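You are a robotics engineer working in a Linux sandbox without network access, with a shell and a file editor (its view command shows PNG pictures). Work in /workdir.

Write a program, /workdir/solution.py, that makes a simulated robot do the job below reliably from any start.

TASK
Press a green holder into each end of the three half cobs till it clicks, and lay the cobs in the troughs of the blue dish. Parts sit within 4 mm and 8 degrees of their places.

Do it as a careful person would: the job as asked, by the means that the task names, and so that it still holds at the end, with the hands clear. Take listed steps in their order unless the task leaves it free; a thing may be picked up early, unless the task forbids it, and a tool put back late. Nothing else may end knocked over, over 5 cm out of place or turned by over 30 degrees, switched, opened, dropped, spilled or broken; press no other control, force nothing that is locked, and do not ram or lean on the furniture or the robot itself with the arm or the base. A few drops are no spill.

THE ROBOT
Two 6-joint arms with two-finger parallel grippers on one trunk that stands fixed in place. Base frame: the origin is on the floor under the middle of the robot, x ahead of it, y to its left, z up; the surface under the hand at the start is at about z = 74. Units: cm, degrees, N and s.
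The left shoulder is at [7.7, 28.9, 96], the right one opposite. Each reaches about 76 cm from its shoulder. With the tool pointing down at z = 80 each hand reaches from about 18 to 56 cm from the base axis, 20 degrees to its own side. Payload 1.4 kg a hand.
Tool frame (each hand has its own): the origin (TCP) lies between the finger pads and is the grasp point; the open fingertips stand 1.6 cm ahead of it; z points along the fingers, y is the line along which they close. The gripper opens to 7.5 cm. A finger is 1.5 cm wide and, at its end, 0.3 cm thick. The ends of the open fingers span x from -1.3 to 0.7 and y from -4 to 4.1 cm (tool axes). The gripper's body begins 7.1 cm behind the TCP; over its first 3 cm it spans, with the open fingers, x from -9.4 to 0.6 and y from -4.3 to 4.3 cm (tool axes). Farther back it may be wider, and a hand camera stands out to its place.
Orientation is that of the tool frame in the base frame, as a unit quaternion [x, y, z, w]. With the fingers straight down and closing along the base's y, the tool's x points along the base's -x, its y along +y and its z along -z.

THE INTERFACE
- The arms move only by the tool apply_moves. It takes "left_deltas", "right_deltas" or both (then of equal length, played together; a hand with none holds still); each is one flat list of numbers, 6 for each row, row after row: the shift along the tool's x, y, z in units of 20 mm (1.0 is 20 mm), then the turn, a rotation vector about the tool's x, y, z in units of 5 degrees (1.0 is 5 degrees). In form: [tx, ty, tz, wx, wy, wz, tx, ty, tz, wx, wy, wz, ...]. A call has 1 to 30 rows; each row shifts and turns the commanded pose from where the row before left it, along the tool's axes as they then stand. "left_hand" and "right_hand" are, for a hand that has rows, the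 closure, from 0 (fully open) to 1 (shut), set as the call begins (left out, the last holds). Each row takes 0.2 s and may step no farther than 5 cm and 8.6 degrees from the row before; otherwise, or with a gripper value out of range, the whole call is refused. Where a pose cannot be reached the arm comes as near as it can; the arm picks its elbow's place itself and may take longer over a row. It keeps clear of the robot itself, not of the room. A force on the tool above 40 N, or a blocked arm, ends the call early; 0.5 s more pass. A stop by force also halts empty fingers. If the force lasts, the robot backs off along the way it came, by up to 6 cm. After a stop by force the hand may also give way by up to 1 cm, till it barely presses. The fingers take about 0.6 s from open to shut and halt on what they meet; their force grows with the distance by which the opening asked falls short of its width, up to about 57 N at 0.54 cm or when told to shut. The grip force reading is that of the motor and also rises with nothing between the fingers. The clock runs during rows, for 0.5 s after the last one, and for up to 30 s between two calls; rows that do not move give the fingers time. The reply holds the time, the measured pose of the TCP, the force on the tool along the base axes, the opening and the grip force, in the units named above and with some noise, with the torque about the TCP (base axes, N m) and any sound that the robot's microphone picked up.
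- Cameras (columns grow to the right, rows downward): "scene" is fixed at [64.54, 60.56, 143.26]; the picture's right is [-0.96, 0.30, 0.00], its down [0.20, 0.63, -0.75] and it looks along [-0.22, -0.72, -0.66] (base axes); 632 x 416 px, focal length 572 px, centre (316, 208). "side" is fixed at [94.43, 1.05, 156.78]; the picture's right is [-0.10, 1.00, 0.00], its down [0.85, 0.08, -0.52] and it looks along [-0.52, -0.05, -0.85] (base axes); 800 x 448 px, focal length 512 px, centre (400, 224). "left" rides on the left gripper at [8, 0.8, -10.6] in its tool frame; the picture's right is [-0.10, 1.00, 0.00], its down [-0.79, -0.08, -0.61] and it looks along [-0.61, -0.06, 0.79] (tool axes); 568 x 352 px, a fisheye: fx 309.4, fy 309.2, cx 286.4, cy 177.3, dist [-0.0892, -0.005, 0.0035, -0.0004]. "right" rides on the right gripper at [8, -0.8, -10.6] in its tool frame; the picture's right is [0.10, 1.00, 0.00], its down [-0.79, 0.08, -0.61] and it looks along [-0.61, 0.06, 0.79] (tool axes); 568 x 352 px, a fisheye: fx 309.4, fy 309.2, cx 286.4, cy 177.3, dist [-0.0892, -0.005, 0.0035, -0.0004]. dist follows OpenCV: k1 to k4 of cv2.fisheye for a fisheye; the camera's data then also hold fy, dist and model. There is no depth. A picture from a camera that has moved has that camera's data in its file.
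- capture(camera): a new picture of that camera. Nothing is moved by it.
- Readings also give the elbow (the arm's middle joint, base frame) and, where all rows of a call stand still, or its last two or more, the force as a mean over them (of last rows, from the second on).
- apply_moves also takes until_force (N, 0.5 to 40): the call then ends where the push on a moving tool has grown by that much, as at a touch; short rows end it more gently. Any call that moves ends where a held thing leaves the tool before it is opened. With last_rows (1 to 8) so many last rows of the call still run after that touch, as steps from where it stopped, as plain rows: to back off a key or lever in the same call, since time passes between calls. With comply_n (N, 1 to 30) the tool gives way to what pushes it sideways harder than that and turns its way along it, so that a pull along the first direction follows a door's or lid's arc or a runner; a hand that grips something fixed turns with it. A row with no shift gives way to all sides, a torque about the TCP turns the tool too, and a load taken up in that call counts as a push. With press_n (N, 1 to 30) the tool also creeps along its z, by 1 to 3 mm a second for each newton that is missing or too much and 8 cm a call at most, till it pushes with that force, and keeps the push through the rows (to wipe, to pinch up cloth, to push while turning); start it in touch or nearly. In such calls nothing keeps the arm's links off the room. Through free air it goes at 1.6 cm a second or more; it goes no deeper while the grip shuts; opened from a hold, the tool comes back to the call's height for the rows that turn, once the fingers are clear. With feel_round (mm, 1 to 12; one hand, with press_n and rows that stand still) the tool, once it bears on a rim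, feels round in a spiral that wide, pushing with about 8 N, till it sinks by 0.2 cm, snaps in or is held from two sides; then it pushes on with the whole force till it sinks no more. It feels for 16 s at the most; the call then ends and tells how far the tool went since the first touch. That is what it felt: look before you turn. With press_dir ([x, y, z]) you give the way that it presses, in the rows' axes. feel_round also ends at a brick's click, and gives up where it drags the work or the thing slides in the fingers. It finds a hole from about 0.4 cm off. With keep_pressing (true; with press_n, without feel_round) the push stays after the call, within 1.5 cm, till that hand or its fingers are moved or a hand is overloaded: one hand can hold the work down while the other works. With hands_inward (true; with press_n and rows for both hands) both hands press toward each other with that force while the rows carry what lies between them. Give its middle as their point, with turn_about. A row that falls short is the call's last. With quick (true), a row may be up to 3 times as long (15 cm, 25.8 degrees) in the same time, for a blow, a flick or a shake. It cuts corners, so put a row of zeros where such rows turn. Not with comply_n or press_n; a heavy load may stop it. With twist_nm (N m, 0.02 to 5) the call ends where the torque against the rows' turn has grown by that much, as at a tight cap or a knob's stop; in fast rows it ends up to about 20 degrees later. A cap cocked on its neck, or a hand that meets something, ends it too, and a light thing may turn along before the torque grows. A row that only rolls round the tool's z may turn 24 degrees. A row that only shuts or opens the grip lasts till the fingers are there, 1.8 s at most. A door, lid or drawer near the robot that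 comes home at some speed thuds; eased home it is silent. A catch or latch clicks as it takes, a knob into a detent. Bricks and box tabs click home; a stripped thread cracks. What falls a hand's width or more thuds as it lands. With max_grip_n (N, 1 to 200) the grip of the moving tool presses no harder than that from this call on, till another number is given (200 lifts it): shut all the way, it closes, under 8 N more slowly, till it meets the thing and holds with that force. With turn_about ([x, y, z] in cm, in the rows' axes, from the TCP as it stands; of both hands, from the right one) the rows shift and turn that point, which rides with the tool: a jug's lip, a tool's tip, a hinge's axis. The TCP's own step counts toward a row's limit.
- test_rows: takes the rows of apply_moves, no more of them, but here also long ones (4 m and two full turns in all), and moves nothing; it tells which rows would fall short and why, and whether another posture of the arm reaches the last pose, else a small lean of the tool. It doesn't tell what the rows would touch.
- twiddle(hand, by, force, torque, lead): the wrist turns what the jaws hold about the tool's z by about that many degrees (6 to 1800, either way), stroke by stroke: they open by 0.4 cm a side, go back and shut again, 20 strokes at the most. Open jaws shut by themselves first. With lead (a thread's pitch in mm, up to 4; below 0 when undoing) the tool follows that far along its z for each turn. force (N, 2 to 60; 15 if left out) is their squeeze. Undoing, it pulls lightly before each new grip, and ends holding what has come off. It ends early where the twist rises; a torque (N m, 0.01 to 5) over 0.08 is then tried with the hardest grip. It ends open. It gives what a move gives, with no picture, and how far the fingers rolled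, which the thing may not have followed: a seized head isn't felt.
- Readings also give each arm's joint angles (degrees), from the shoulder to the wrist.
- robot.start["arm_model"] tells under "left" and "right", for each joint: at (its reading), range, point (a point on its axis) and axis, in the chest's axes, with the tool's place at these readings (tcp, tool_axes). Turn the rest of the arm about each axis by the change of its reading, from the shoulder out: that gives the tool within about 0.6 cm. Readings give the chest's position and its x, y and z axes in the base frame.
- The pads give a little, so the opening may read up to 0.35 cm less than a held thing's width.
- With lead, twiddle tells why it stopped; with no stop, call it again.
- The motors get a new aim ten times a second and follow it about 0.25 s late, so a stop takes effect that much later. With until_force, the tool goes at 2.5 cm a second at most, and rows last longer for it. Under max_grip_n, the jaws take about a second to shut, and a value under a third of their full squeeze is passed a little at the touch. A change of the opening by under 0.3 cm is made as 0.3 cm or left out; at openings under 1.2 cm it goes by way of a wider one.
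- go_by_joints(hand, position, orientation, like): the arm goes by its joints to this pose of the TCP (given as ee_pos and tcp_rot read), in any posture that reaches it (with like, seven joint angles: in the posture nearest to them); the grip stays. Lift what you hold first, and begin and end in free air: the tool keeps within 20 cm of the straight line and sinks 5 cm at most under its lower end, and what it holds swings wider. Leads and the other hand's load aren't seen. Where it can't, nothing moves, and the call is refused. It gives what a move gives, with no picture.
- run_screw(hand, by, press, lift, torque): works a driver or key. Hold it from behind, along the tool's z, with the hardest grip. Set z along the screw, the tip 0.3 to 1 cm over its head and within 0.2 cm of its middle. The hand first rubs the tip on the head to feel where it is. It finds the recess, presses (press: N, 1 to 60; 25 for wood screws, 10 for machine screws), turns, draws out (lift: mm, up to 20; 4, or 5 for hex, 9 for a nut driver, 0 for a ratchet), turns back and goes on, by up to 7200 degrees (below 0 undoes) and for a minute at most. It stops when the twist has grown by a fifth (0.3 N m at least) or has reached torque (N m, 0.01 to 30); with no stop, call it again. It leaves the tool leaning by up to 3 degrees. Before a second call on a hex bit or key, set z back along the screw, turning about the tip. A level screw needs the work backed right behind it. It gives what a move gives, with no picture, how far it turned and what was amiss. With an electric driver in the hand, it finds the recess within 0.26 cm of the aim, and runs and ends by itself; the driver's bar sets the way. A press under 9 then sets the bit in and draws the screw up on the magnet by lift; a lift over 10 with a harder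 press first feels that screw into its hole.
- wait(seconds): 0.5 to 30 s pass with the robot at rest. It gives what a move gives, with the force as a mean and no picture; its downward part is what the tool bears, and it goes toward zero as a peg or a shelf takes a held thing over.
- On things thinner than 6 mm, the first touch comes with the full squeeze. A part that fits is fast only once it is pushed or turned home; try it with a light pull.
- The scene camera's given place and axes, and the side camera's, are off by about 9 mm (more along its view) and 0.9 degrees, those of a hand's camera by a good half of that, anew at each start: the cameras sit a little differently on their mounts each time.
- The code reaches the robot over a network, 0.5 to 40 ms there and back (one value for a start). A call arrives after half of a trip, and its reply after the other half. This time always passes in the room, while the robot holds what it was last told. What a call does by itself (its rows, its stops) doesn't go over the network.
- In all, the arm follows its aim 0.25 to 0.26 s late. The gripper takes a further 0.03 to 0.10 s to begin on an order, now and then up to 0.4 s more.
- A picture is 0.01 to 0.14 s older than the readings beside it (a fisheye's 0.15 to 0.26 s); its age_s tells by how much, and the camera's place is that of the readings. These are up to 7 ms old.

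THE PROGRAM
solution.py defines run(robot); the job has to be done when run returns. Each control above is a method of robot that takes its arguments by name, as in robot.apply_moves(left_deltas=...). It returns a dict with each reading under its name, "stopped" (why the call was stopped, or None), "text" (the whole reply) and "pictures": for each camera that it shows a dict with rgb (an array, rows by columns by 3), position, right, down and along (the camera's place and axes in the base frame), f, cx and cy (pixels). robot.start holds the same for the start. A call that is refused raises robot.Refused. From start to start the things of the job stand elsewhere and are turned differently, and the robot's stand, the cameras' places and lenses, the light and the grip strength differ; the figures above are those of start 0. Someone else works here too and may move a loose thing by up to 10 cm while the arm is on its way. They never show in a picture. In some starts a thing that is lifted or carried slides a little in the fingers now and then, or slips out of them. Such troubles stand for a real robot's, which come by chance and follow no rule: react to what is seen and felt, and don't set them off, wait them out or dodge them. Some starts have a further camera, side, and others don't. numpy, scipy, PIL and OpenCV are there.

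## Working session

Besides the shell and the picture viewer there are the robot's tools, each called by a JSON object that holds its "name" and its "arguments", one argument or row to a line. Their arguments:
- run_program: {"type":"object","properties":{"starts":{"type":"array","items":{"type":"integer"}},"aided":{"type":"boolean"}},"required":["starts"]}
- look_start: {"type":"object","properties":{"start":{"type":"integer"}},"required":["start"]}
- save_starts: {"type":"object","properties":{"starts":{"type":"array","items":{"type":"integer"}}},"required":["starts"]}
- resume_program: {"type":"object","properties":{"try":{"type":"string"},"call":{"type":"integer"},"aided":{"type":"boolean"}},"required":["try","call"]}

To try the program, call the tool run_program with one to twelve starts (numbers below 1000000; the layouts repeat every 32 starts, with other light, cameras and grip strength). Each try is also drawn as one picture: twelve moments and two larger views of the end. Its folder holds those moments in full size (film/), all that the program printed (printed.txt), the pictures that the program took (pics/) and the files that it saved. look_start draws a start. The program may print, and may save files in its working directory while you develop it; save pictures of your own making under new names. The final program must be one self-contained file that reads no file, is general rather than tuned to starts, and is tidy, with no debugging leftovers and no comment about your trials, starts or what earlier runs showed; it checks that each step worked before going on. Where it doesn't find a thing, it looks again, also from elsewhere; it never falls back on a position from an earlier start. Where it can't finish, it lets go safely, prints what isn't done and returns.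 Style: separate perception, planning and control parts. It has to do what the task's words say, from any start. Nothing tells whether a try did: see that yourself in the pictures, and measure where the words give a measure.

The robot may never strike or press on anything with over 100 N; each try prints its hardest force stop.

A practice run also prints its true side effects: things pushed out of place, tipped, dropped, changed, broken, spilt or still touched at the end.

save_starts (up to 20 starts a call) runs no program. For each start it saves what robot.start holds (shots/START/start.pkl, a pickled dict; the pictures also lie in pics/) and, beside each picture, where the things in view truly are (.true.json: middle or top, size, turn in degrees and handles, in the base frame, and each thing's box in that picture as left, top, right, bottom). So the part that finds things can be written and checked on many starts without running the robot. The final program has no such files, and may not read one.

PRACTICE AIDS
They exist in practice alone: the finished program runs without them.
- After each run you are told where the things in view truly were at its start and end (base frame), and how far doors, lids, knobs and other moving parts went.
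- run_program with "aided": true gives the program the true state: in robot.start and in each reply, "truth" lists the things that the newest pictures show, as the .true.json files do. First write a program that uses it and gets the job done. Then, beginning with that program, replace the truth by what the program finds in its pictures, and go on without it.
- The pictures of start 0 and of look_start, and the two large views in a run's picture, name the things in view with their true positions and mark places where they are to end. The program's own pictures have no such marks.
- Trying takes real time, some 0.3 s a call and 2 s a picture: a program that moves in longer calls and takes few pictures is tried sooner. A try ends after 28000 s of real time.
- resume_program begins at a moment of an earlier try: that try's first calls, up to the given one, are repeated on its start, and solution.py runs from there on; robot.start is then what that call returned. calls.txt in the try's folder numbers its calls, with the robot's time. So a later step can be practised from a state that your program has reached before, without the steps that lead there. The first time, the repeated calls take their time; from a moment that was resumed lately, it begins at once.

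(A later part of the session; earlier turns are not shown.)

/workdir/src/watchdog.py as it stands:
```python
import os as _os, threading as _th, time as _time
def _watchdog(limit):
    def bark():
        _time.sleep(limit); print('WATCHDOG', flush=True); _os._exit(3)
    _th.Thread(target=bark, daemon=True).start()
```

View /workdir/out/a.png

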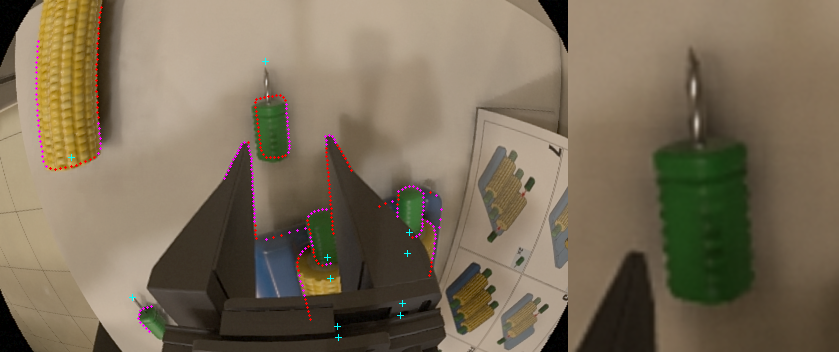

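```bash
cd /workdir && ls && wc -l parts/*.py src/*.py tools/* && cat tools/build.sh && cat parts/p1_model.py
```

```text
exp
out
parts
pics
runs
shots
solution.py
src
start0
tools
   354 parts/p1_model.py
   657 parts/p2_see.py
   399 parts/p3_plan.py
   585 parts/p4_act.py
    77 src/base.py
    78 src/dev.py
    30 src/exp.py
     5 src/kin0.py
    19 src/meet.py
    53 src/see0.py
    27 src/vk.py
     5 src/watchdog.py
    53 tools/ana1.py
    52 tools/ana2.py
    32 tools/ana3.py
    16 tools/ana4.py
    26 tools/ana5.py
     9 tools/build.sh
    11 tools/ed.py
    22 tools/fing.py
    34 tools/lib.py
   193 tools/mock.py
    19 tools/mock0.py
    18 tools/montage.py
    32 tools/ov.py
    17 tools/reach.py
     8 tools/rect.py
    46 tools/replay.py
    13 tools/t.py
    19 tools/t_survey.py
    40 tools/truth.py
  2949 total
#!/bin/bash
# build.sh [dev|final] [out]
cd /workdir; out=${2:-solution.py}
python3 - "$1" "$out" <<'P'
import sys
s='\n\n'.join(open(f'/workdir/parts/{p}.py').read() for p in('p1_model','p2_see','p3_plan','p4_act'))
if sys.argv[1]=='dev': s+='\n\n'+open('/workdir/src/watchdog.py').read()+open('/workdir/src/dev.py').read()
open(sys.argv[2],'w').write(s)
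P
"""Press a holder into each end of three half cobs and lay the cobs in the troughs of the dish.

One hand holds a cob while the other presses the holders in.  Every picture refines the places
of the things together with the true geometry of the arms, so that both hands work in one frame.
The parts are: models, perception, planning and control.  Units: cm, radians, N.
"""
import itertools
from dataclasses import dataclass

import cv2
import numpy as np
from scipy.sparse.csgraph import dijkstra
from scipy.spatial import ConvexHull
from scipy.spatial.transform import Rotation

DEG = np.pi / 180
X, Y, Z = 0, 1, 2
UP = np.array([0, 0, 1.0])


class Trouble(Exception):
    """A step did not work out; the job looks again and goes on from what it finds."""


# ======================================================================================
# Models: geometry, the things of the job and the robot
# ======================================================================================

def rot(axis, angle):
    """Pose(s) that turn about a coordinate axis."""
    angle = np.asarray(angle, float)
    out = np.broadcast_to(np.eye(4), angle.shape + (4, 4)).copy()
    i, j = (axis + 1) % 3, (axis + 2) % 3
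    out[..., i, i] = out[..., j, j] = np.cos(angle)
    out[..., j, i] = np.sin(angle)
    out[..., i, j] = -np.sin(angle)
    return out


def shift(x=0.0, y=0.0, z=0.0):
    """Pose(s) that only translate."""
    offset = np.stack(np.broadcast_arrays(x, y, z), -1)
    out = np.broadcast_to(np.eye(4), offset.shape[:-1] + (4, 4)).copy()
    out[..., :3, 3] = offset
    return out


def inverse(pose):
    out = pose.copy()
    out[..., :3, :3] = np.swapaxes(pose[..., :3, :3], -1, -2)
    out[..., :3, 3:] = -out[..., :3, :3] @ pose[..., :3, 3:]
    return out


def transform(pose, points):
    """Points (n, 3), or balls (n, 4) with their radius last, carried by pose(s)."""
    moved = points[..., :3] @ np.swapaxes(pose[..., :3, :3], -1, -2) + pose[..., None, :3, 3]
    rest = np.broadcast_to(points[..., 3:], moved.shape[:-1] + (points.shape[-1] - 3,))
    return np.concatenate([moved, rest], -1)


def from_step(step):
    """The pose given by a translation and a rotation vector."""
    out = shift(*step[:3])
    out[:3, :3] = Rotation.from_rotvec(step[3:]).as_matrix()
    return out


def to_step(pose):
    return np.r_[pose[:3, 3], Rotation.from_matrix(pose[:3, :3]).as_rotvec()]


def adjoint(pose):
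    """Maps a small step in a pose's own axes to a twist in the base frame."""
    turn = pose[:3, :3]
    return np.block([[turn, np.cross(pose[:3, 3], turn.T).T], [np.zeros((3, 3)), turn]])


def unit(vector):
    return vector / (np.linalg.norm(vector, axis=-1, keepdims=True) + 1e-12)


def heading(pose):
    return np.arctan2(pose[..., 1, 0], pose[..., 0, 0])


def grid(*axes):
    """All combinations of the given values, one to a row."""
    return np.array(list(itertools.product(*axes)), float)


FACES = unit(np.array([d for d in grid(*[(-1, 0, 1)] * 3) if d.any()] + [(0, 1, .2), (0, -1, .2)]))
FAR = 4.0


class Solid:
    """A convex body round some balls (x, y, z, radius), bounded by planes of fixed directions."""

    def __init__(self, balls):
        self.balls = np.array(balls, float)
        centres, radii = self.balls[:, :3], self.balls[:, 3:]
        self.bounds = (centres @ FACES.T + radii).max(0)
        self.low, self.high = (centres - radii).min(0), (centres + radii).max(0)


def box(xs, ys, zs):
    return Solid(grid(xs, ys, zs, [0]))


def clearance(balls, bodies):
    """Least gap (up to FAR) of each set of balls (..., n, 4) from some (solid, pose) pairs."""
    flat = balls.reshape(-1, 4)
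    gaps = np.full(len(flat), FAR)
    for solid, pose in bodies:
        local = (flat[:, :3] - pose[:3, 3]) @ pose[:3, :3]
        out = np.maximum(local - solid.high, solid.low - local)
        near = np.flatnonzero(np.maximum(np.maximum(out[:, 0], out[:, 1]), out[:, 2]) - flat[:, 3] < gaps)
        exact = (local[near] @ FACES.T - solid.bounds).max(1) - flat[near, 3]
        gaps[near] = np.minimum(gaps[near], exact)
    return gaps.reshape(balls.shape[:-1]).min(-1)


def hidden(eye, points, bodies, margin):
    """Which points lie behind one of the bodies, grown by a margin, as seen from the eye."""
    covered = np.zeros(len(points), bool)
    rays = points - eye
    aims = unit(rays)
    for solid, pose in bodies:
        centre = pose[:3, :3] @ (solid.low + solid.high) / 2 + pose[:3, 3] - eye
        size = np.linalg.norm(solid.high - solid.low) / 2 + 2 * margin
        near = np.flatnonzero(centre @ centre - np.maximum(aims @ centre, 0) ** 2 < size ** 2)
        normals = FACES @ pose[:3, :3].T
        room = solid.bounds + margin - normals @ (eye - pose[:3, 3])
        if near.size and room.min() < 0:
            rate = rays[near] @ normals.T + 1e-12
            enter = np.where(rate < 0, room / rate, 0).max(1)
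            leave = np.where(rate > 0, room / rate, 1).min(1)
            covered[near] |= enter < np.minimum(leave, 1)
    return covered


def lathe(profile, sides, squareness=2):
    """Points on a round or rounded-square bar along x, from (x, radius) pairs."""
    angle = np.arange(sides) * 2 * np.pi / sides
    section = np.c_[np.cos(angle), np.sin(angle)]
    section /= np.linalg.norm(section, squareness, axis=1, keepdims=True)
    return np.concatenate([np.c_[np.full(sides, x), radius * section] for x, radius in profile])


def slab(profile, half_size, corner):
    """Points on a plate with round corners, from (z, inset) pairs."""
    angle = np.radians(grid((0, 90, 180, 270), np.linspace(1, 89, 5)).sum(1))
    way = np.c_[np.cos(angle), np.sin(angle)]
    return np.concatenate([np.c_[np.sign(way) * (np.array(half_size) - corner) + way * (corner - inset),
                                 np.full(len(way), z)] for z, inset in profile])


@dataclass(eq=False)
class Kind:
    """A sort of thing.  Its frame lies in the middle of its coloured body, x along its axis."""
    name: str
    count: int
    weight: float
    half_size: tuple
    outline: np.ndarray
    solids: list


TABLE = 74.0
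PIN_TIP = 4.0           # ahead of the middle of a holder's handle
PIN_DEPTH = 2.15        # of a seated pin in the cob
COB = Kind('cob', 3, 1.7, (5.5, 2.25, 2.25),
           lathe([(-5.43, 2.14), (-5.2, 2.21), (5.2, 2.21), (5.43, 2.14)], 32),
           [Solid([(x, 0, 0, 2.25) for x in (-3.2, -1.1, 1.1, 3.2)]
                  + [(*point, .5) for point in lathe([(-5, 1.75), (5, 1.75)], 8)])])
HOLDER = Kind('holder', 6, .1, (1.75, .9, .9),
              lathe([(-1.77, .68), (-1.57, .86), (1.6, .88), (1.71, .83)], 24, 3.3),
              [Solid(grid((-1.3, 0, 1.25), (-.4, .4), (-.4, .4), [.5])),
               Solid([(x, 0, 0, .2) for x in (2.2, 3, PIN_TIP - .2)])])
DISH = Kind('dish', 1, 0, (7.2, 10.8, 1.05),
            slab([(-.7, .38), (0, .12), (.7, .07), (1.05, .39)], (7.2, 10.77), 1.42),
            [box((-7.2, 7.2), (-10.8, 10.8), (-1.05, .75))])
TROUGH_PITCH = 6.55
TROUGHS = [shift(0, k * TROUGH_PITCH, 1.95) for k in (-1, 0, 1)]
SEATED = shift(PIN_DEPTH - PIN_TIP)     # a seated holder, from the mouth of its hole


def mouth(end):
    """Pose, in a cob's frame, of the hole in the end -1 or +1; its x points inward."""
    return rot(Z, np.pi * (end > 0)) @ shift(-COB.half_size[X])


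FULL_OPENING = 7.5
TIP = np.array([.13, 0, 1.55])
FINGER_ROWS = [(1.4, -.2, .47, .15, 2), (.6, -.9, .4, .22, 3), (-.4, -1.8, .3, .32, 3), (-1.8, -3, .17, .45, 4),
               (-3.5, -4.4, 0, .62, 4), (-5.1, -5.8, -.3, .9, 4), (-6.7, -8.2, -.6, 1.2, 4)]


def finger(side, rows):
    """A stretch of a shut finger, from rows of balls (z, first x, last x, radius, count)."""
    return Solid([(x, side * r, z, r) for z, first, last, r, n in rows for x in np.linspace(first, last, n)])


FINGERS = [(side, finger(side, rows)) for side in (-1, 1) for rows in (FINGER_ROWS[:5], FINGER_ROWS[4:])]
TORSO = [(box(*sides), np.eye(4)) for sides in (((-6, 18), (-44, 44), (81, 86)), ((-8, 8), (-10, 10), (0, 160)),
                                                ((0, 12), (25, 35), (86, 99)), ((0, 12), (-35, -25), (86, 99)))]

UPPER_ARM, FOREARM, WRIST_LINK, TOOL = 26.4, np.array([-6, 0, 24.5]), 7.4, np.array([4.4, 0, 16.63])
ELBOW_STRAIGHT = np.arctan2(-FOREARM[X], FOREARM[Z])
JOINT_AXES = (Z, Y, Y, Y, X, Z)
JOINT_OFFSETS = [shift(), shift(2), shift(z=UPPER_ARM), shift(*FOREARM), shift(z=WRIST_LINK), shift()]
JOINT_LOW = np.array([-140 * DEG, -88 * DEG, ELBOW_STRAIGHT + 8 * DEG, -88 * DEG, -88 * DEG, -118 * DEG])
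JOINT_HIGH = np.radians([140, 118, 170, 88, 88, 118])
STIFFNESS = np.array([80, 80, 80, 10, 10, 10]) * 100.0      # servos, N cm per radian
FLEX_SHARE = .06                                            # what the links add to a servo's give, unread
WEIGHTS = [(1, (0, 0, 13.2), 9.8), (2, (-3, 0, 12.2), 11.8), (4, (0, 0, 0), 3.9), (6, (-3.5, 0, -10), 7.8)]
SAG = np.radians([0, .05, -.04, .6, .95, .5]) / 100         # unread bend per N cm of the arm's own weight


def link_frames(root, joints):
    """The frames that follow each joint, and last the tool's."""
    frames = [root]
    for k, (offset, axis) in enumerate(zip(JOINT_OFFSETS, JOINT_AXES)):
        frames.append(frames[-1] @ offset @ rot(axis, joints[..., k]))
    return frames[1:] + [frames[-1] @ shift(*TOOL)]


def joint_twists(frames):
    """Base-frame twist (..., 6, joint) that turning each joint gives to what lies beyond it."""
    axes = np.stack([frame[..., :3, axis] for frame, axis in zip(frames, JOINT_AXES)], -1)
    points = np.stack([frame[..., :3, 3] for frame in frames[:6]], -1)
    return np.concatenate([np.cross(points, axes, axis=-2), axes], -2)


def joint_torques(frames, point, force):
    """Torques about the joints of a force at a point of the hand."""
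    wrench = np.concatenate(np.broadcast_arrays(force, np.cross(point, force)), -1)
    return (wrench[..., None] * joint_twists(frames)).sum(-2)


def solve_joints(root, tool):
    """Joint angles for tool pose(s).  Out of reach, the elbow comes out beyond its range."""
    local = inverse(root) @ tool
    wrist = local[..., :3, 3] - local[..., :3, :3] @ TOOL
    azimuth = np.arctan2(wrist[..., Y], wrist[..., X])
    turn = rot(Z, -azimuth) @ local
    pitch = np.arctan2(turn[..., 0, 2], turn[..., 2, 2]) % (2 * np.pi)
    out = np.hypot(wrist[..., X], wrist[..., Y]) - JOINT_OFFSETS[1][X, 3] - WRIST_LINK * np.sin(pitch)
    up = wrist[..., Z] - WRIST_LINK * np.cos(pitch)
    forearm = np.linalg.norm(FOREARM)
    cosine = (out ** 2 + up ** 2 - UPPER_ARM ** 2 - forearm ** 2) / (2 * UPPER_ARM * forearm)
    bend = np.where(cosine <= 1, np.arccos(np.clip(cosine, -1, 1)), -np.sqrt(np.abs(cosine - 1)))
    shoulder = np.arctan2(out, up) - np.arctan2(forearm * np.sin(bend), UPPER_ARM + forearm * np.cos(bend))
    elbow = bend + ELBOW_STRAIGHT
    return np.stack([azimuth, shoulder, elbow, pitch - shoulder - elbow, -np.arcsin(np.clip(turn[..., 1, 2], -1, 1)),
                     np.arctan2(turn[..., 1, 0], turn[..., 1, 1])], -1)


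class Unknown:
    """Six numbers that the pictures refine: a pose, or one angle for each joint."""

    def __init__(self, value, slot):
        self.value = value
        self.slot = slice(6 * slot, 6 * slot + 6)

    def changed(self, step):
        return self.value + step if self.value.ndim == 1 else self.value @ from_step(step)


class Arm:
    """What is known of one arm.  'Joints' are true angles, 'readings' those that its motors report."""

    def __init__(self, name, root, zero, play):
        self.name = name
        self.side = 1 if name == 'left' else -1
        self.nominal_root = shift(6, 30 * self.side, 96)
        self.root, self.zero, self.play = root, zero, play
        self.readings = np.zeros(6)
        self.opening = FULL_OPENING
        self.load = None
        self.links = [
            (1, Solid([(0, 0, z, 4.5) for z in np.linspace(14, UPPER_ARM, 3)])),
            (2, Solid([(-6, 0, z, 4.3) for z in np.linspace(0, FOREARM[Z], 5)])),
            (3, Solid([(0, 0, 0, 4.2), (-6.2, 0, WRIST_LINK, 4)])),
            (6, Solid([(-4.4, 0, z, 3.5) for z in (-11.5, -14, -17)] + [(-8, 0, -11.5, 1.8)])),
            (6, Solid(grid((-7.9, -4.4, -.9), (-2.8, 0, 2.8), [-8.6], [1.7]))),
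            (6, Solid([(x, .085 * x * self.side, -11.2, .9) for x in (1, 2.7, 4.4, 6.1)])),
            (6, Solid([(8.7, .85 * self.side, -11.5, 1.9)]))]

    def error(self, angles):
        """True less read joint angles in a posture."""
        frames = link_frames(self.nominal_root, angles)
        torque = sum(joint_torques(frames, transform(frames[k], np.array([at]))[..., 0, :], -weight * UP)
                     * (np.arange(6) <= k) for k, at, weight in WEIGHTS)
        return self.zero.value + self.play.value + SAG * torque

    def joints(self):
        return self.readings + self.error(self.readings)

    def frames(self, joints=None):
        return link_frames(self.root.value, self.joints() if joints is None else joints)

    def tool(self, joints=None):
        return self.frames(joints)[-1]

    def solve(self, tool):
        return solve_joints(self.root.value, tool)

    def holds(self):
        """Whether the fingers stand as wide as the load is."""
        return abs(self.opening + .08 - 2 * self.load.kind.half_size[Y]) < .45

    def slack(self, joints):
        """How far the tightest joint is from the end of its range."""
        angles = joints - self.zero.value
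        return np.minimum(angles - JOINT_LOW, JOINT_HIGH - angles).min(-1)

    def bodies(self, joints=None, opening=None):
        """The arm and its fingers as (solid, pose) pairs."""
        frames = self.frames(joints)
        half = np.asarray(self.opening if opening is None else opening) / 2
        return ([(solid, frames[k]) for k, solid in self.links]
                + [(solid, frames[-1] @ shift(y=side * half)) for side, solid in FINGERS])


class Thing:
    """A dish, cob or holder; its pose is in the base frame, or in the tool frame of the arm that holds it."""

    def __init__(self, kind, pose):
        self.kind, self.pose = kind, pose
        self.arm = None
        self.holders = {}       # of a cob: end -> pose of the holder that sits in it
        self.pin_votes = 0.0    # of a holder: evidence that the pin lies along +x
        self.misses = 0         # pictures in a row that did not show it in its place
        self.match = 0.0        # share of its outline that the last picture confirmed
        self.failures = 0       # steps with it that went wrong
        self.layings = 0        # of a cob: how often it was laid in a trough

    def place(self):
        return self.pose.value if self.arm is None else self.arm.tool() @ self.pose.value

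    def parts(self):
        return [(self.kind, np.eye(4))] + [(HOLDER, local) for local in self.holders.values()]

    def bodies(self, place=None):
        place = self.place() if place is None else place
        return [(solid, place @ local) for kind, local in self.parts() for solid in kind.solids]


def balls_of(bodies):
    """The balls (..., n, 4) of (solid, pose) pairs whose poses may be stacked alike."""
    return np.concatenate([transform(pose, solid.balls) for solid, pose in bodies], -2)
```

```bash
cd /workdir && sed -n 1,420p parts/p2_see.py
```

```text
# ======================================================================================
# Perception: pictures, and one estimate of the things, the cameras and the arms
# ======================================================================================

FINGERTIP = Kind('fingertip', 0, 0, (),
                 np.r_[grid((-.33, .62), (0, .26), [1.55]), grid((-3.6, .62), (0, .8), [-1.8])], [])
COLOUR_LIMITS = {HOLDER: .1, COB: .3, DISH: .15, FINGERTIP: .8}
FRINGES = {HOLDER: .63, COB: 0, DISH: 0, FINGERTIP: 0}             # pixels by which the colour ends short of the edge
ROUGHNESS = {HOLDER: .06, COB: .14, DISH: 0, FINGERTIP: 0}          # cm by which kernels and ribs leave the outline
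HOLE_NOISE = .04
SHRINKING = (1, 1, .5, .25, .1, 0)                                  # of the search for edges, round by round
LEAFLET_LEAN = 30 * DEG


def spread(lengths, degrees):
    return np.r_[np.broadcast_to(lengths, 3), np.radians(np.broadcast_to(degrees, 3))]


ROOT_SPREAD = spread((1, .4, .4), (.5, 1, .3))
ZERO_SPREAD = np.radians([.6, .8, .8, 3, 2.5, 2.5])
PLAY_SPREAD = np.radians([.1, .08, .1, .2, .15, .15])
MOUNT_SPREAD = spread((.2, .2, .7), .35)
STAND_SPREAD = spread((.5, .5, 1.2), .7)
LYING_SPREAD = spread((.6, .6, .01), (.05, .05, 7))
PROPPED_SPREAD = spread((.6, .6, .5), (.05, 4, 7))
NUDGED_SPREAD = spread((.25, .25, .01), (.05, .05, 3))
GRIPPED_SPREAD = spread((.12, .02, .1), (.05, .7, .4))
SLIDING_SPREAD = spread((.3, .01, .45), (.01, 8, .1))


def camera_pose(data):
    pose = shift(*data['position'])
    pose[:3, :3] = Rotation.from_matrix(np.array([data['right'], data['down'], data['along']]).T).as_matrix()
    return pose


def sample(image, pixels):
    """Interpolated values of a one-channel image at pixels (..., 2)."""
    flat = pixels.reshape(-1, 2).astype(np.float32)
    rows = np.resize(flat, (len(flat) // 1000 + 1, 1000, 2)) if len(flat) > 1000 else flat[None]
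    values = cv2.remap(image, rows, None, cv2.INTER_LINEAR, borderMode=cv2.BORDER_REPLICATE) if len(flat) else flat
    return values.ravel()[:len(flat)].reshape(pixels.shape[:-1])


class Picture:
    """A camera's picture, its lens, and for each kind of thing an image of how much of its colour is there."""

    def __init__(self, camera, data):
        self.camera = camera
        self.pose = camera_pose(data)
        self.focal = np.array([data['f'], data.get('fy', data['f'])])
        self.centre = np.array([data['cx'], data['cy']])
        self.fisheye = data['dist'] if data.get('model') == 'fisheye' else None
        self.size = np.array(data['rgb'].shape[1::-1])
        self.postures = {}      # arm -> (readings, opening) when it was taken
        self.robot = {}         # arm -> its bodies then
        self.holes = set()      # the ends of the held cob whose holes it shows
        red, green, blue = cv2.split(self.balanced(np.asarray(data['rgb'], np.float32)))
        self.light = green + 15
        self.colour = {HOLDER: green - np.maximum(red, blue), COB: np.minimum(red, 1.2 * green) - blue,
                       DISH: blue - red, FINGERTIP: np.float32(np.percentile(green, 80)) - green}

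    @staticmethod
    def balanced(rgb):
        """The picture with its bright, nearly grey parts made grey."""
        some = rgb[::4, ::4].reshape(-1, 3) + 1
        cast = np.log(some / some[:, 1:2])
        grey = (some[:, 1] > .45 * np.percentile(some[:, 1], 95)) & (abs(cast - (.1, 0, -.15)) < .3).all(1)
        return rgb / np.exp(np.median(cast[grey], 0)).astype(np.float32) if grey.sum() > 200 else rgb

    def is_close_up(self, thing):
        """Whether the thing is held in the hand that took the picture."""
        return bool(thing and thing.arm and thing.arm.name == self.camera)

    def project(self, points):
        """Pixels of points in the camera's frame."""
        if self.fisheye is None:
            return points[..., :2] / np.maximum(points[..., 2:], 1e-3) * self.focal + self.centre
        radius = np.hypot(points[..., X], points[..., Y]) + 1e-9
        angle = np.arctan2(radius, points[..., Z])
        bent = np.where(angle < 1.3, angle * np.polyval([*self.fisheye[::-1], 1], angle ** 2), 9)
        return points[..., :2] * (bent / radius)[..., None] * self.focal + self.centre

    def pixels(self, points):
        return self.project(transform(inverse(self.pose), points))

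    def within(self, pixels):
        inside = ((pixels > 4) & (pixels < self.size - 5)).all(-1)
        return inside if self.fisheye is None else inside & (np.linalg.norm(pixels - self.centre, axis=-1) < 285)

    def shows(self, kind, pixels):
        return sample(self.colour[kind], pixels) > COLOUR_LIMITS[kind] * sample(self.light, pixels)

    def contour(self, kind, place):
        """Points round the silhouette of a thing: in its own frame, as pixels, and their outward normals."""
        seen = inverse(self.pose) @ place
        points = transform(seen, kind.outline)
        towards = unit(points.mean(0))
        depth = points @ towards
        if depth.min() < .3 or towards[Z] < .25:
            return None
        across = unit(np.cross((0, 1, 0), towards))
        flat = np.c_[points @ across, points @ np.cross(towards, across)] / depth[:, None]
        corners = cv2.convexHull(flat.astype(np.float32), returnPoints=False)[:, 0]
        corners = kind.outline[np.r_[corners, corners[0]]]
        sides = np.linalg.norm(np.diff(self.project(transform(seen, corners)), axis=0), axis=1)
        run = np.r_[0, np.cumsum(np.minimum(sides, 400) + 1e-9)]
        count = int(np.clip(run[-1] / 4, 14, 90))
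        at = (np.arange(count) + .5) / count * run[-1]
        side = np.searchsorted(run, at) - 1
        along = corners[side + 1] - corners[side]
        local = corners[side] + along * ((at - run[side]) / np.diff(run)[side])[:, None]
        pixels = self.project(transform(seen, local))
        way = unit(self.project(transform(seen, local + 1e-3 * unit(along))) - pixels)
        return local, pixels, np.c_[way[:, 1], -way[:, 0]], run[-1]

    def edges(self, kind, pixels, normals, reach):
        """How far along each normal the kind's colour ends, and whether it does so within reach."""
        steps = np.arange(-reach - 3, reach + 3.01, .5)
        lines = pixels[:, None] + steps[:, None] * normals[:, None]
        beside = np.c_[normals[:, 1], -normals[:, 0]][:, None]
        colour = sum(sample(self.colour[kind], lines + k * beside) for k in (-1, 0, 1)) / 3
        limit = COLOUR_LIMITS[kind] * sample(self.light, lines)
        inner = (colour[:, :-12] + colour[:, 1:-11] + colour[:, 2:-10]) / 3
        outer = (colour[:, 12:] + colour[:, 11:-1] + colour[:, 10:-2]) / 3
        ends = (inner > limit[:, 1:-11]) & (outer < np.minimum(.45 * inner, limit[:, 11:-1]))
        strength = ends * (colour[:, 4:-8] - colour[:, 8:-4]) * np.exp(-.5 * (steps[6:-6] / reach) ** 2)
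        best = strength.argmax(1)
        profile = np.take_along_axis(colour, best[:, None] + np.arange(13), 1)
        fall = np.maximum(-np.diff(profile), 0) ** 2
        offsets = steps[6:-6][best] + fall @ ((np.arange(12) - 5.5) / 2) / (fall.sum(1) + 1e-6)
        return offsets + FRINGES[kind], (strength.max(1) > 0) & self.within(pixels + offsets[:, None] * normals)

    def dark_spot(self, face):
        """Pixel of the hole near the origin of a cob's end face, which is this pose's y-z plane; None if there is none."""
        cell, steps = .04, np.arange(-45, 46)
        across = np.stack(np.broadcast_arrays(0, steps[:, None], steps), -1) * cell
        light = sample(self.light, self.pixels(transform(face, across)))
        smooth = cv2.GaussianBlur(light, None, .06 / cell)
        ring = np.array([np.roll(smooth, way.round().astype(int), (0, 1)) for way in lathe([(0, .45 / cell)], 8)[:, 1:]])
        around = np.minimum(np.sort(ring, 0)[2], np.maximum(ring[:4], ring[4:]).min(0))
        ratio = np.where(np.linalg.norm(across, axis=-1) < 1.2, smooth / around, 1)
        best = np.unravel_index(ratio.argmin(), ratio.shape)
        if ratio[best] > .55:
            return None
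        dark = np.maximum((smooth[best] + 2 * around[best]) / 3 - light, 0) * (np.linalg.norm(across - across[best], axis=-1) < .3)
        return self.pixels(transform(face, np.tensordot(dark, across)[None] / dark.sum()))[0]

    def gradients(self, points):
        """How the pixels of points (n, 3) change as these move along the base's axes: (n, 3, 2)."""
        return (self.pixels(points[:, None] + 1e-3 * np.eye(3)) - self.pixels(points)[:, None]) * 1e3

    def thin_line(self, points):
        """Contrast, against both of its sides, of a pin that would lie along these points."""
        pixels = self.pixels(points)
        way = unit(pixels[-1] - pixels[0])
        across = np.array([way[1], -way[0]])
        half = max(2.2, .35 * self.focal[0] / np.linalg.norm(points[0] - self.pose[:3, 3]))
        offsets = np.array([-half, 0, half])[:, None] + np.linspace(-.5, .5, 5) * half
        left, middle, right = sample(self.light, pixels + offsets[..., None, None] * across)
        ridge = (abs(2 * middle - left - right) - abs(left - right)) / (left + right)
        return np.clip(ridge, 0, .3).mean(1).max()


def on_outline(kind, local):
    """Leaves out where a convex outline is untrue: over the dish's notches, and where a fingertip was cut off."""
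    if kind is DISH:
        from_trough = abs((local[:, Y] + TROUGH_PITCH / 2) % TROUGH_PITCH - TROUGH_PITCH / 2)
        return (local[:, Z] < 0) | (abs(local[:, X]) < 6) | (from_trough > 2.7)
    return local[:, Z] > -1.2 if kind is FINGERTIP else np.ones(len(local), bool)


@dataclass
class Edges:
    """The edges found round one outline."""
    rows: np.ndarray        # how their expected places change with the unknowns
    offsets: np.ndarray     # found less expected, in pixels
    receding: np.ndarray    # how they change if the thing moves away from the camera
    reach: int
    visible: int
    matched: int

    def weights(self, close_up):
        """Blur and light make a whole outline look a little larger or smaller; up close its size tells no distance."""
        weights = np.diag(1 / (((self.reach / 4) ** 2 + self.offsets ** 2) * .3 * max(1, len(self.offsets) / 12)))
        for mode in (np.full(len(self.offsets), .3), self.receding * close_up):
            weighted = weights @ mode
            weights = weights - np.outer(weighted, weighted) / (mode @ weighted + 1)
        return weights


class Filter:
    """A Kalman filter over some Unknowns."""

    def __init__(self):
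        self.unknowns = []
        self.covariance = np.zeros((0, 0))

    def add(self, value, deviation):
        self.unknowns.append(Unknown(value, len(self.unknowns)))
        self.covariance = np.pad(self.covariance, (0, 6))
        self.loosen(self.unknowns[-1], deviation)
        return self.unknowns[-1]

    def loosen(self, unknown, deviation, keep=1.0):
        """Adds uncertainty to an unknown, keeping the given share of what was there."""
        self.covariance[unknown.slot] *= keep
        self.covariance[:, unknown.slot] *= keep
        self.covariance[unknown.slot, unknown.slot] += np.diag(deviation ** 2)

    def chain(self, place, slopes, unknown):
        """Appends an unknown pose to a place; slopes give the place's twist for a change of the state."""
        place = place @ unknown.value
        slopes = np.zeros((6, len(self.covariance))) if slopes is None else slopes.copy()
        slopes[:, unknown.slot] += adjoint(place)
        return place, slopes

    def update(self, measure, rounds):
        """Iterated update; measure(round) yields (rows, weights, offsets) at the present values."""
        before = [Unknown(unknown.value, k) for k, unknown in enumerate(self.unknowns)]
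        step = np.zeros(len(self.covariance))
        for setting in rounds:
            information, pull = np.zeros_like(self.covariance), np.zeros_like(step)
            for rows, weights, offsets in measure(setting):
                information += rows.T @ weights @ rows
                pull += rows.T @ weights @ offsets
            after = np.linalg.solve(np.eye(len(step)) + self.covariance @ information, self.covariance)
            step = after @ (pull + information @ step)
            for unknown, old in zip(self.unknowns, before):
                unknown.value = old.changed(step[unknown.slot])
        self.covariance = (after + after.T) / 2

    def save(self):
        return [unknown.value for unknown in self.unknowns], self.covariance.copy()

    def restore(self, saved):
        self.covariance = saved[1].copy()
        for unknown, value in zip(self.unknowns, saved[0]):
            unknown.value = value


class Scene:
    """All that is known of the arms, the cameras, the things and the room."""

    def __init__(self, start):
        self.filter = Filter()
        add = self.filter.add
        self.arms = [Arm(name, add(shift(6, 30 * side, 96), ROOT_SPREAD), add(np.zeros(6), ZERO_SPREAD),
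                         add(np.zeros(6), PLAY_SPREAD)) for name, side in (('left', 1), ('right', -1))]
        self.read(start)
        self.seen_at = {arm: arm.readings for arm in self.arms}
        self.nominal_mounts = {arm.name: inverse(read_pose(start, arm)) @ camera_pose(start['pictures'][arm.name])
                               for arm in self.arms}
        self.cameras = {name: add(mount, MOUNT_SPREAD) for name, mount in self.nominal_mounts.items()}
        self.fixed = [name for name in start['pictures'] if name not in self.cameras]
        self.cameras.update({name: add(camera_pose(start['pictures'][name]), STAND_SPREAD) for name in self.fixed})
        self.missing = [Thing(kind, add(np.eye(4), LYING_SPREAD))
                        for kind in (DISH, COB, HOLDER) for _ in range(kind.count)]
        self.dish = self.missing[0]
        self.things = []
        self.prior = self.filter.covariance.copy()
        self.footprints = np.zeros((0, 2))
        self.patch = self.fence = None
        self.fixtures = []

    def read(self, reply):
        for arm in self.arms:
            arm.readings = solve_joints(arm.nominal_root, read_pose(reply, arm))
            arm.opening = max(float(reply[arm.name + '_opening']), 0.0)

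    def picture(self, camera, data):
        picture = Picture(camera, data)
        for arm in self.arms:
            readings = arm.readings
            if arm.name == camera:
                readings = solve_joints(arm.nominal_root, picture.pose @ inverse(self.nominal_mounts[camera]))
            picture.postures[arm] = readings, arm.opening
        self.place_robot(picture)
        return picture

    # ---- the state of the job

    def other(self, arm):
        return self.arms[arm is self.arms[0]]

    def loose(self, kind):
        return [thing for thing in self.things if thing.kind is kind and thing.arm is None]

    def troughs(self):
        return [self.dish.place() @ trough for trough in TROUGHS]

    def misfit(self, cob):
        """Distance and angle by which a cob lies off the nearest trough, which by itself centres it sideways."""
        local = min((inverse(trough) @ cob.place() for trough in self.troughs()),
                    key=lambda pose: np.linalg.norm(pose[:3, 3]))
        return np.linalg.norm(local[:3, 3] * (1, .6, .4)), np.arccos(min(abs(local[X, X]), 1))

    def is_done(self, cob):
        distance, angle = self.misfit(cob)
        return cob.arm is None and len(cob.holders) == 2 and distance < .22 + .06 * cob.layings and angle < 5 * DEG

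    def free_troughs(self, cob):
        others = [body for thing in self.things if thing.arm is None and thing not in (cob, self.dish)
                  for body in thing.bodies()]
        return [trough for trough in self.troughs() if clearance(transform(trough, COB.solids[0].balls), others) > 0]

    def put(self, thing, place):
        """Notes that a thing lies at about this place: on the table, or else on the dish."""
        thing.arm, thing.misses = None, 0
        local = inverse(self.dish.place()) @ place
        on_dish = thing is not self.dish and (abs(local[:2, 3]) < DISH.half_size[:2]).all()
        height = TABLE + thing.kind.half_size[Z] + on_dish * (TROUGHS[0][Z, 3] + DISH.half_size[Z] - COB.half_size[Z])
        roll = inverse(upright(place)) @ place if thing.kind is COB else np.eye(4)
        thing.holders = {end: roll @ seat for end, seat in thing.holders.items()}
        thing.pose.value = shift(*place[:2, 3], height) @ rot(Z, heading(place))
        self.filter.loosen(thing.pose, PROPPED_SPREAD if on_dish else LYING_SPREAD, 0)

    def attach(self, thing, arm):
        """Notes that the arm has shut its fingers on a thing, which centres it between them."""
        held = inverse(arm.tool()) @ thing.place()
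        axis, across = unit(held[:3, X] * (1, 0, 1)), np.array([0, np.sign(held[Y, Y]), 0])
        pose = shift(held[X, 3], 0, held[Z, 3])
        pose[:3, :3] = np.c_[axis, across, np.cross(axis, across)]
        thing.pose.value, thing.arm, arm.load = pose, arm, thing
        self.filter.loosen(thing.pose, GRIPPED_SPREAD, 0)

    def detach(self, arm):
        thing, arm.load = arm.load, None
        self.put(thing, thing.place())
        return thing

    def join(self, cob, end, seat, arm):
        """Notes that the holder in an arm's hand now sits in the cob."""
        cob.holders[end] = seat
        self.things.remove(arm.load)
        arm.load = None

    def turn_round(self, cob):
        """Swaps the names of a cob's ends."""
        cob.holders = {-end: rot(Z, np.pi) @ seat for end, seat in cob.holders.items()}
        self.put(cob, cob.place() @ rot(Z, np.pi))

    def unsettle(self, thing):
        """Allows that a lying thing may have moved a little, so that the next picture places it anew."""
        self.filter.loosen(thing.pose, NUDGED_SPREAD)

    def lose(self, thing):
        if thing.arm:
            self.detach(thing.arm)
        self.things.remove(thing)
        self.missing.append(thing)

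    # ---- refining it by a picture

    def place_robot(self, picture):
        """Puts camera and arms where they were for a picture; returns (place, slopes) of the camera and the tools."""
        tools = {}
        for arm, (readings, opening) in picture.postures.items():
            joints = readings + arm.error(readings)
            frames = arm.frames(joints)
            slopes = np.zeros((6, len(self.filter.covariance)))
            slopes[:, arm.root.slot] = adjoint(arm.root.value)
            slopes[:, arm.zero.slot] = slopes[:, arm.play.slot] = joint_twists(frames)
            tools[arm.name] = frames[-1], slopes
            picture.robot[arm] = arm.bodies(joints, opening)
        camera = self.filter.chain(*tools.get(picture.camera, (np.eye(4), None)), self.cameras[picture.camera])
        picture.pose = camera[0]
        return camera, tools

    def placed(self, tools):
        """The place and slopes of each thing, given those of the tools."""
        return {thing: self.filter.chain(*(tools[thing.arm.name] if thing.arm else (np.eye(4), None)), thing.pose)
                for thing in self.things}

    def screen(self, picture, placed, thing, skip=None):
        """The bodies that may hide a part of a thing: robot and other parts, but not the hand that holds it close."""
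        bodies = [body for arm, some in picture.robot.items() for body in some
                  if not (arm is thing.arm and picture.is_close_up(thing))]
        return bodies + [(kind.solids[0], placed[other][0] @ local) for other in self.things if other is not self.dish
                         for k, (kind, local) in enumerate(other.parts()) if (other, k) != (thing, skip)]

    def marks(self, picture, tools):
        """The outlines that a picture may show: (thing, kind, place, slopes, bodies that may hide it)."""
        placed = self.placed(tools)
        for thing, (place, slopes) in placed.items():
            for k, (kind, local) in enumerate(thing.parts()[:1 if picture.is_close_up(thing) else None]):
                yield thing, kind, place @ local, slopes, self.screen(picture, placed, thing, k)
        for arm, (_, opening) in picture.postures.items():
            if arm.name == picture.camera and not arm.load and opening > 2.5:
                for side in (-1, 1):
                    place = tools[arm.name][0] @ shift(y=side * opening / 2) @ np.diag([1., side, 1, 1])
                    yield None, FINGERTIP, place, tools[arm.name][1], []

    def find_holes(self, picture):
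        """(cob, end, pixel) for the open holes of held cobs that the picture shows from near by."""
        placed = self.placed(self.place_robot(picture)[1])
        eye, holes = picture.pose[:3, 3], []
        for cob, end in itertools.product([thing for thing in placed if thing.arm and thing.kind is COB], (-1, 1)):
            face = placed[cob][0] @ mouth(end)
            point, ray = face[None, :3, 3], face[:3, 3] - eye
            if (end not in cob.holders and np.linalg.norm(ray) < 30 and unit(ray) @ face[:3, X] > .4
                    and picture.within(picture.pixels(point))[0]
                    and not hidden(eye, point, self.screen(picture, placed, cob, 0), 0)[0]):
                holes.append((cob, end, picture.dark_spot(face)))
        return [hole for hole in holes if hole[2] is not None]

    def trace(self, picture, kind, place, slopes, screen, shrink):
        """Finds a thing's edges near its expected outline; None if too little of that is in view."""
        contour = picture.contour(kind, place)
        if contour is None:
            return None
        local, pixels, normals, length = contour
        points = transform(place, local)
        visible = picture.within(pixels) & on_outline(kind, local)
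        if visible.sum() >= 4:
            visible[visible] = ~hidden(picture.pose[:3, 3], points[visible], screen, .12 if shrink < .3 else .3)
        if visible.sum() < 4:
            return None
        points, pixels, normals = points[visible], pixels[visible], normals[visible]
        gradient = (picture.gradients(points) * normals[:, None]).sum(-1)
```

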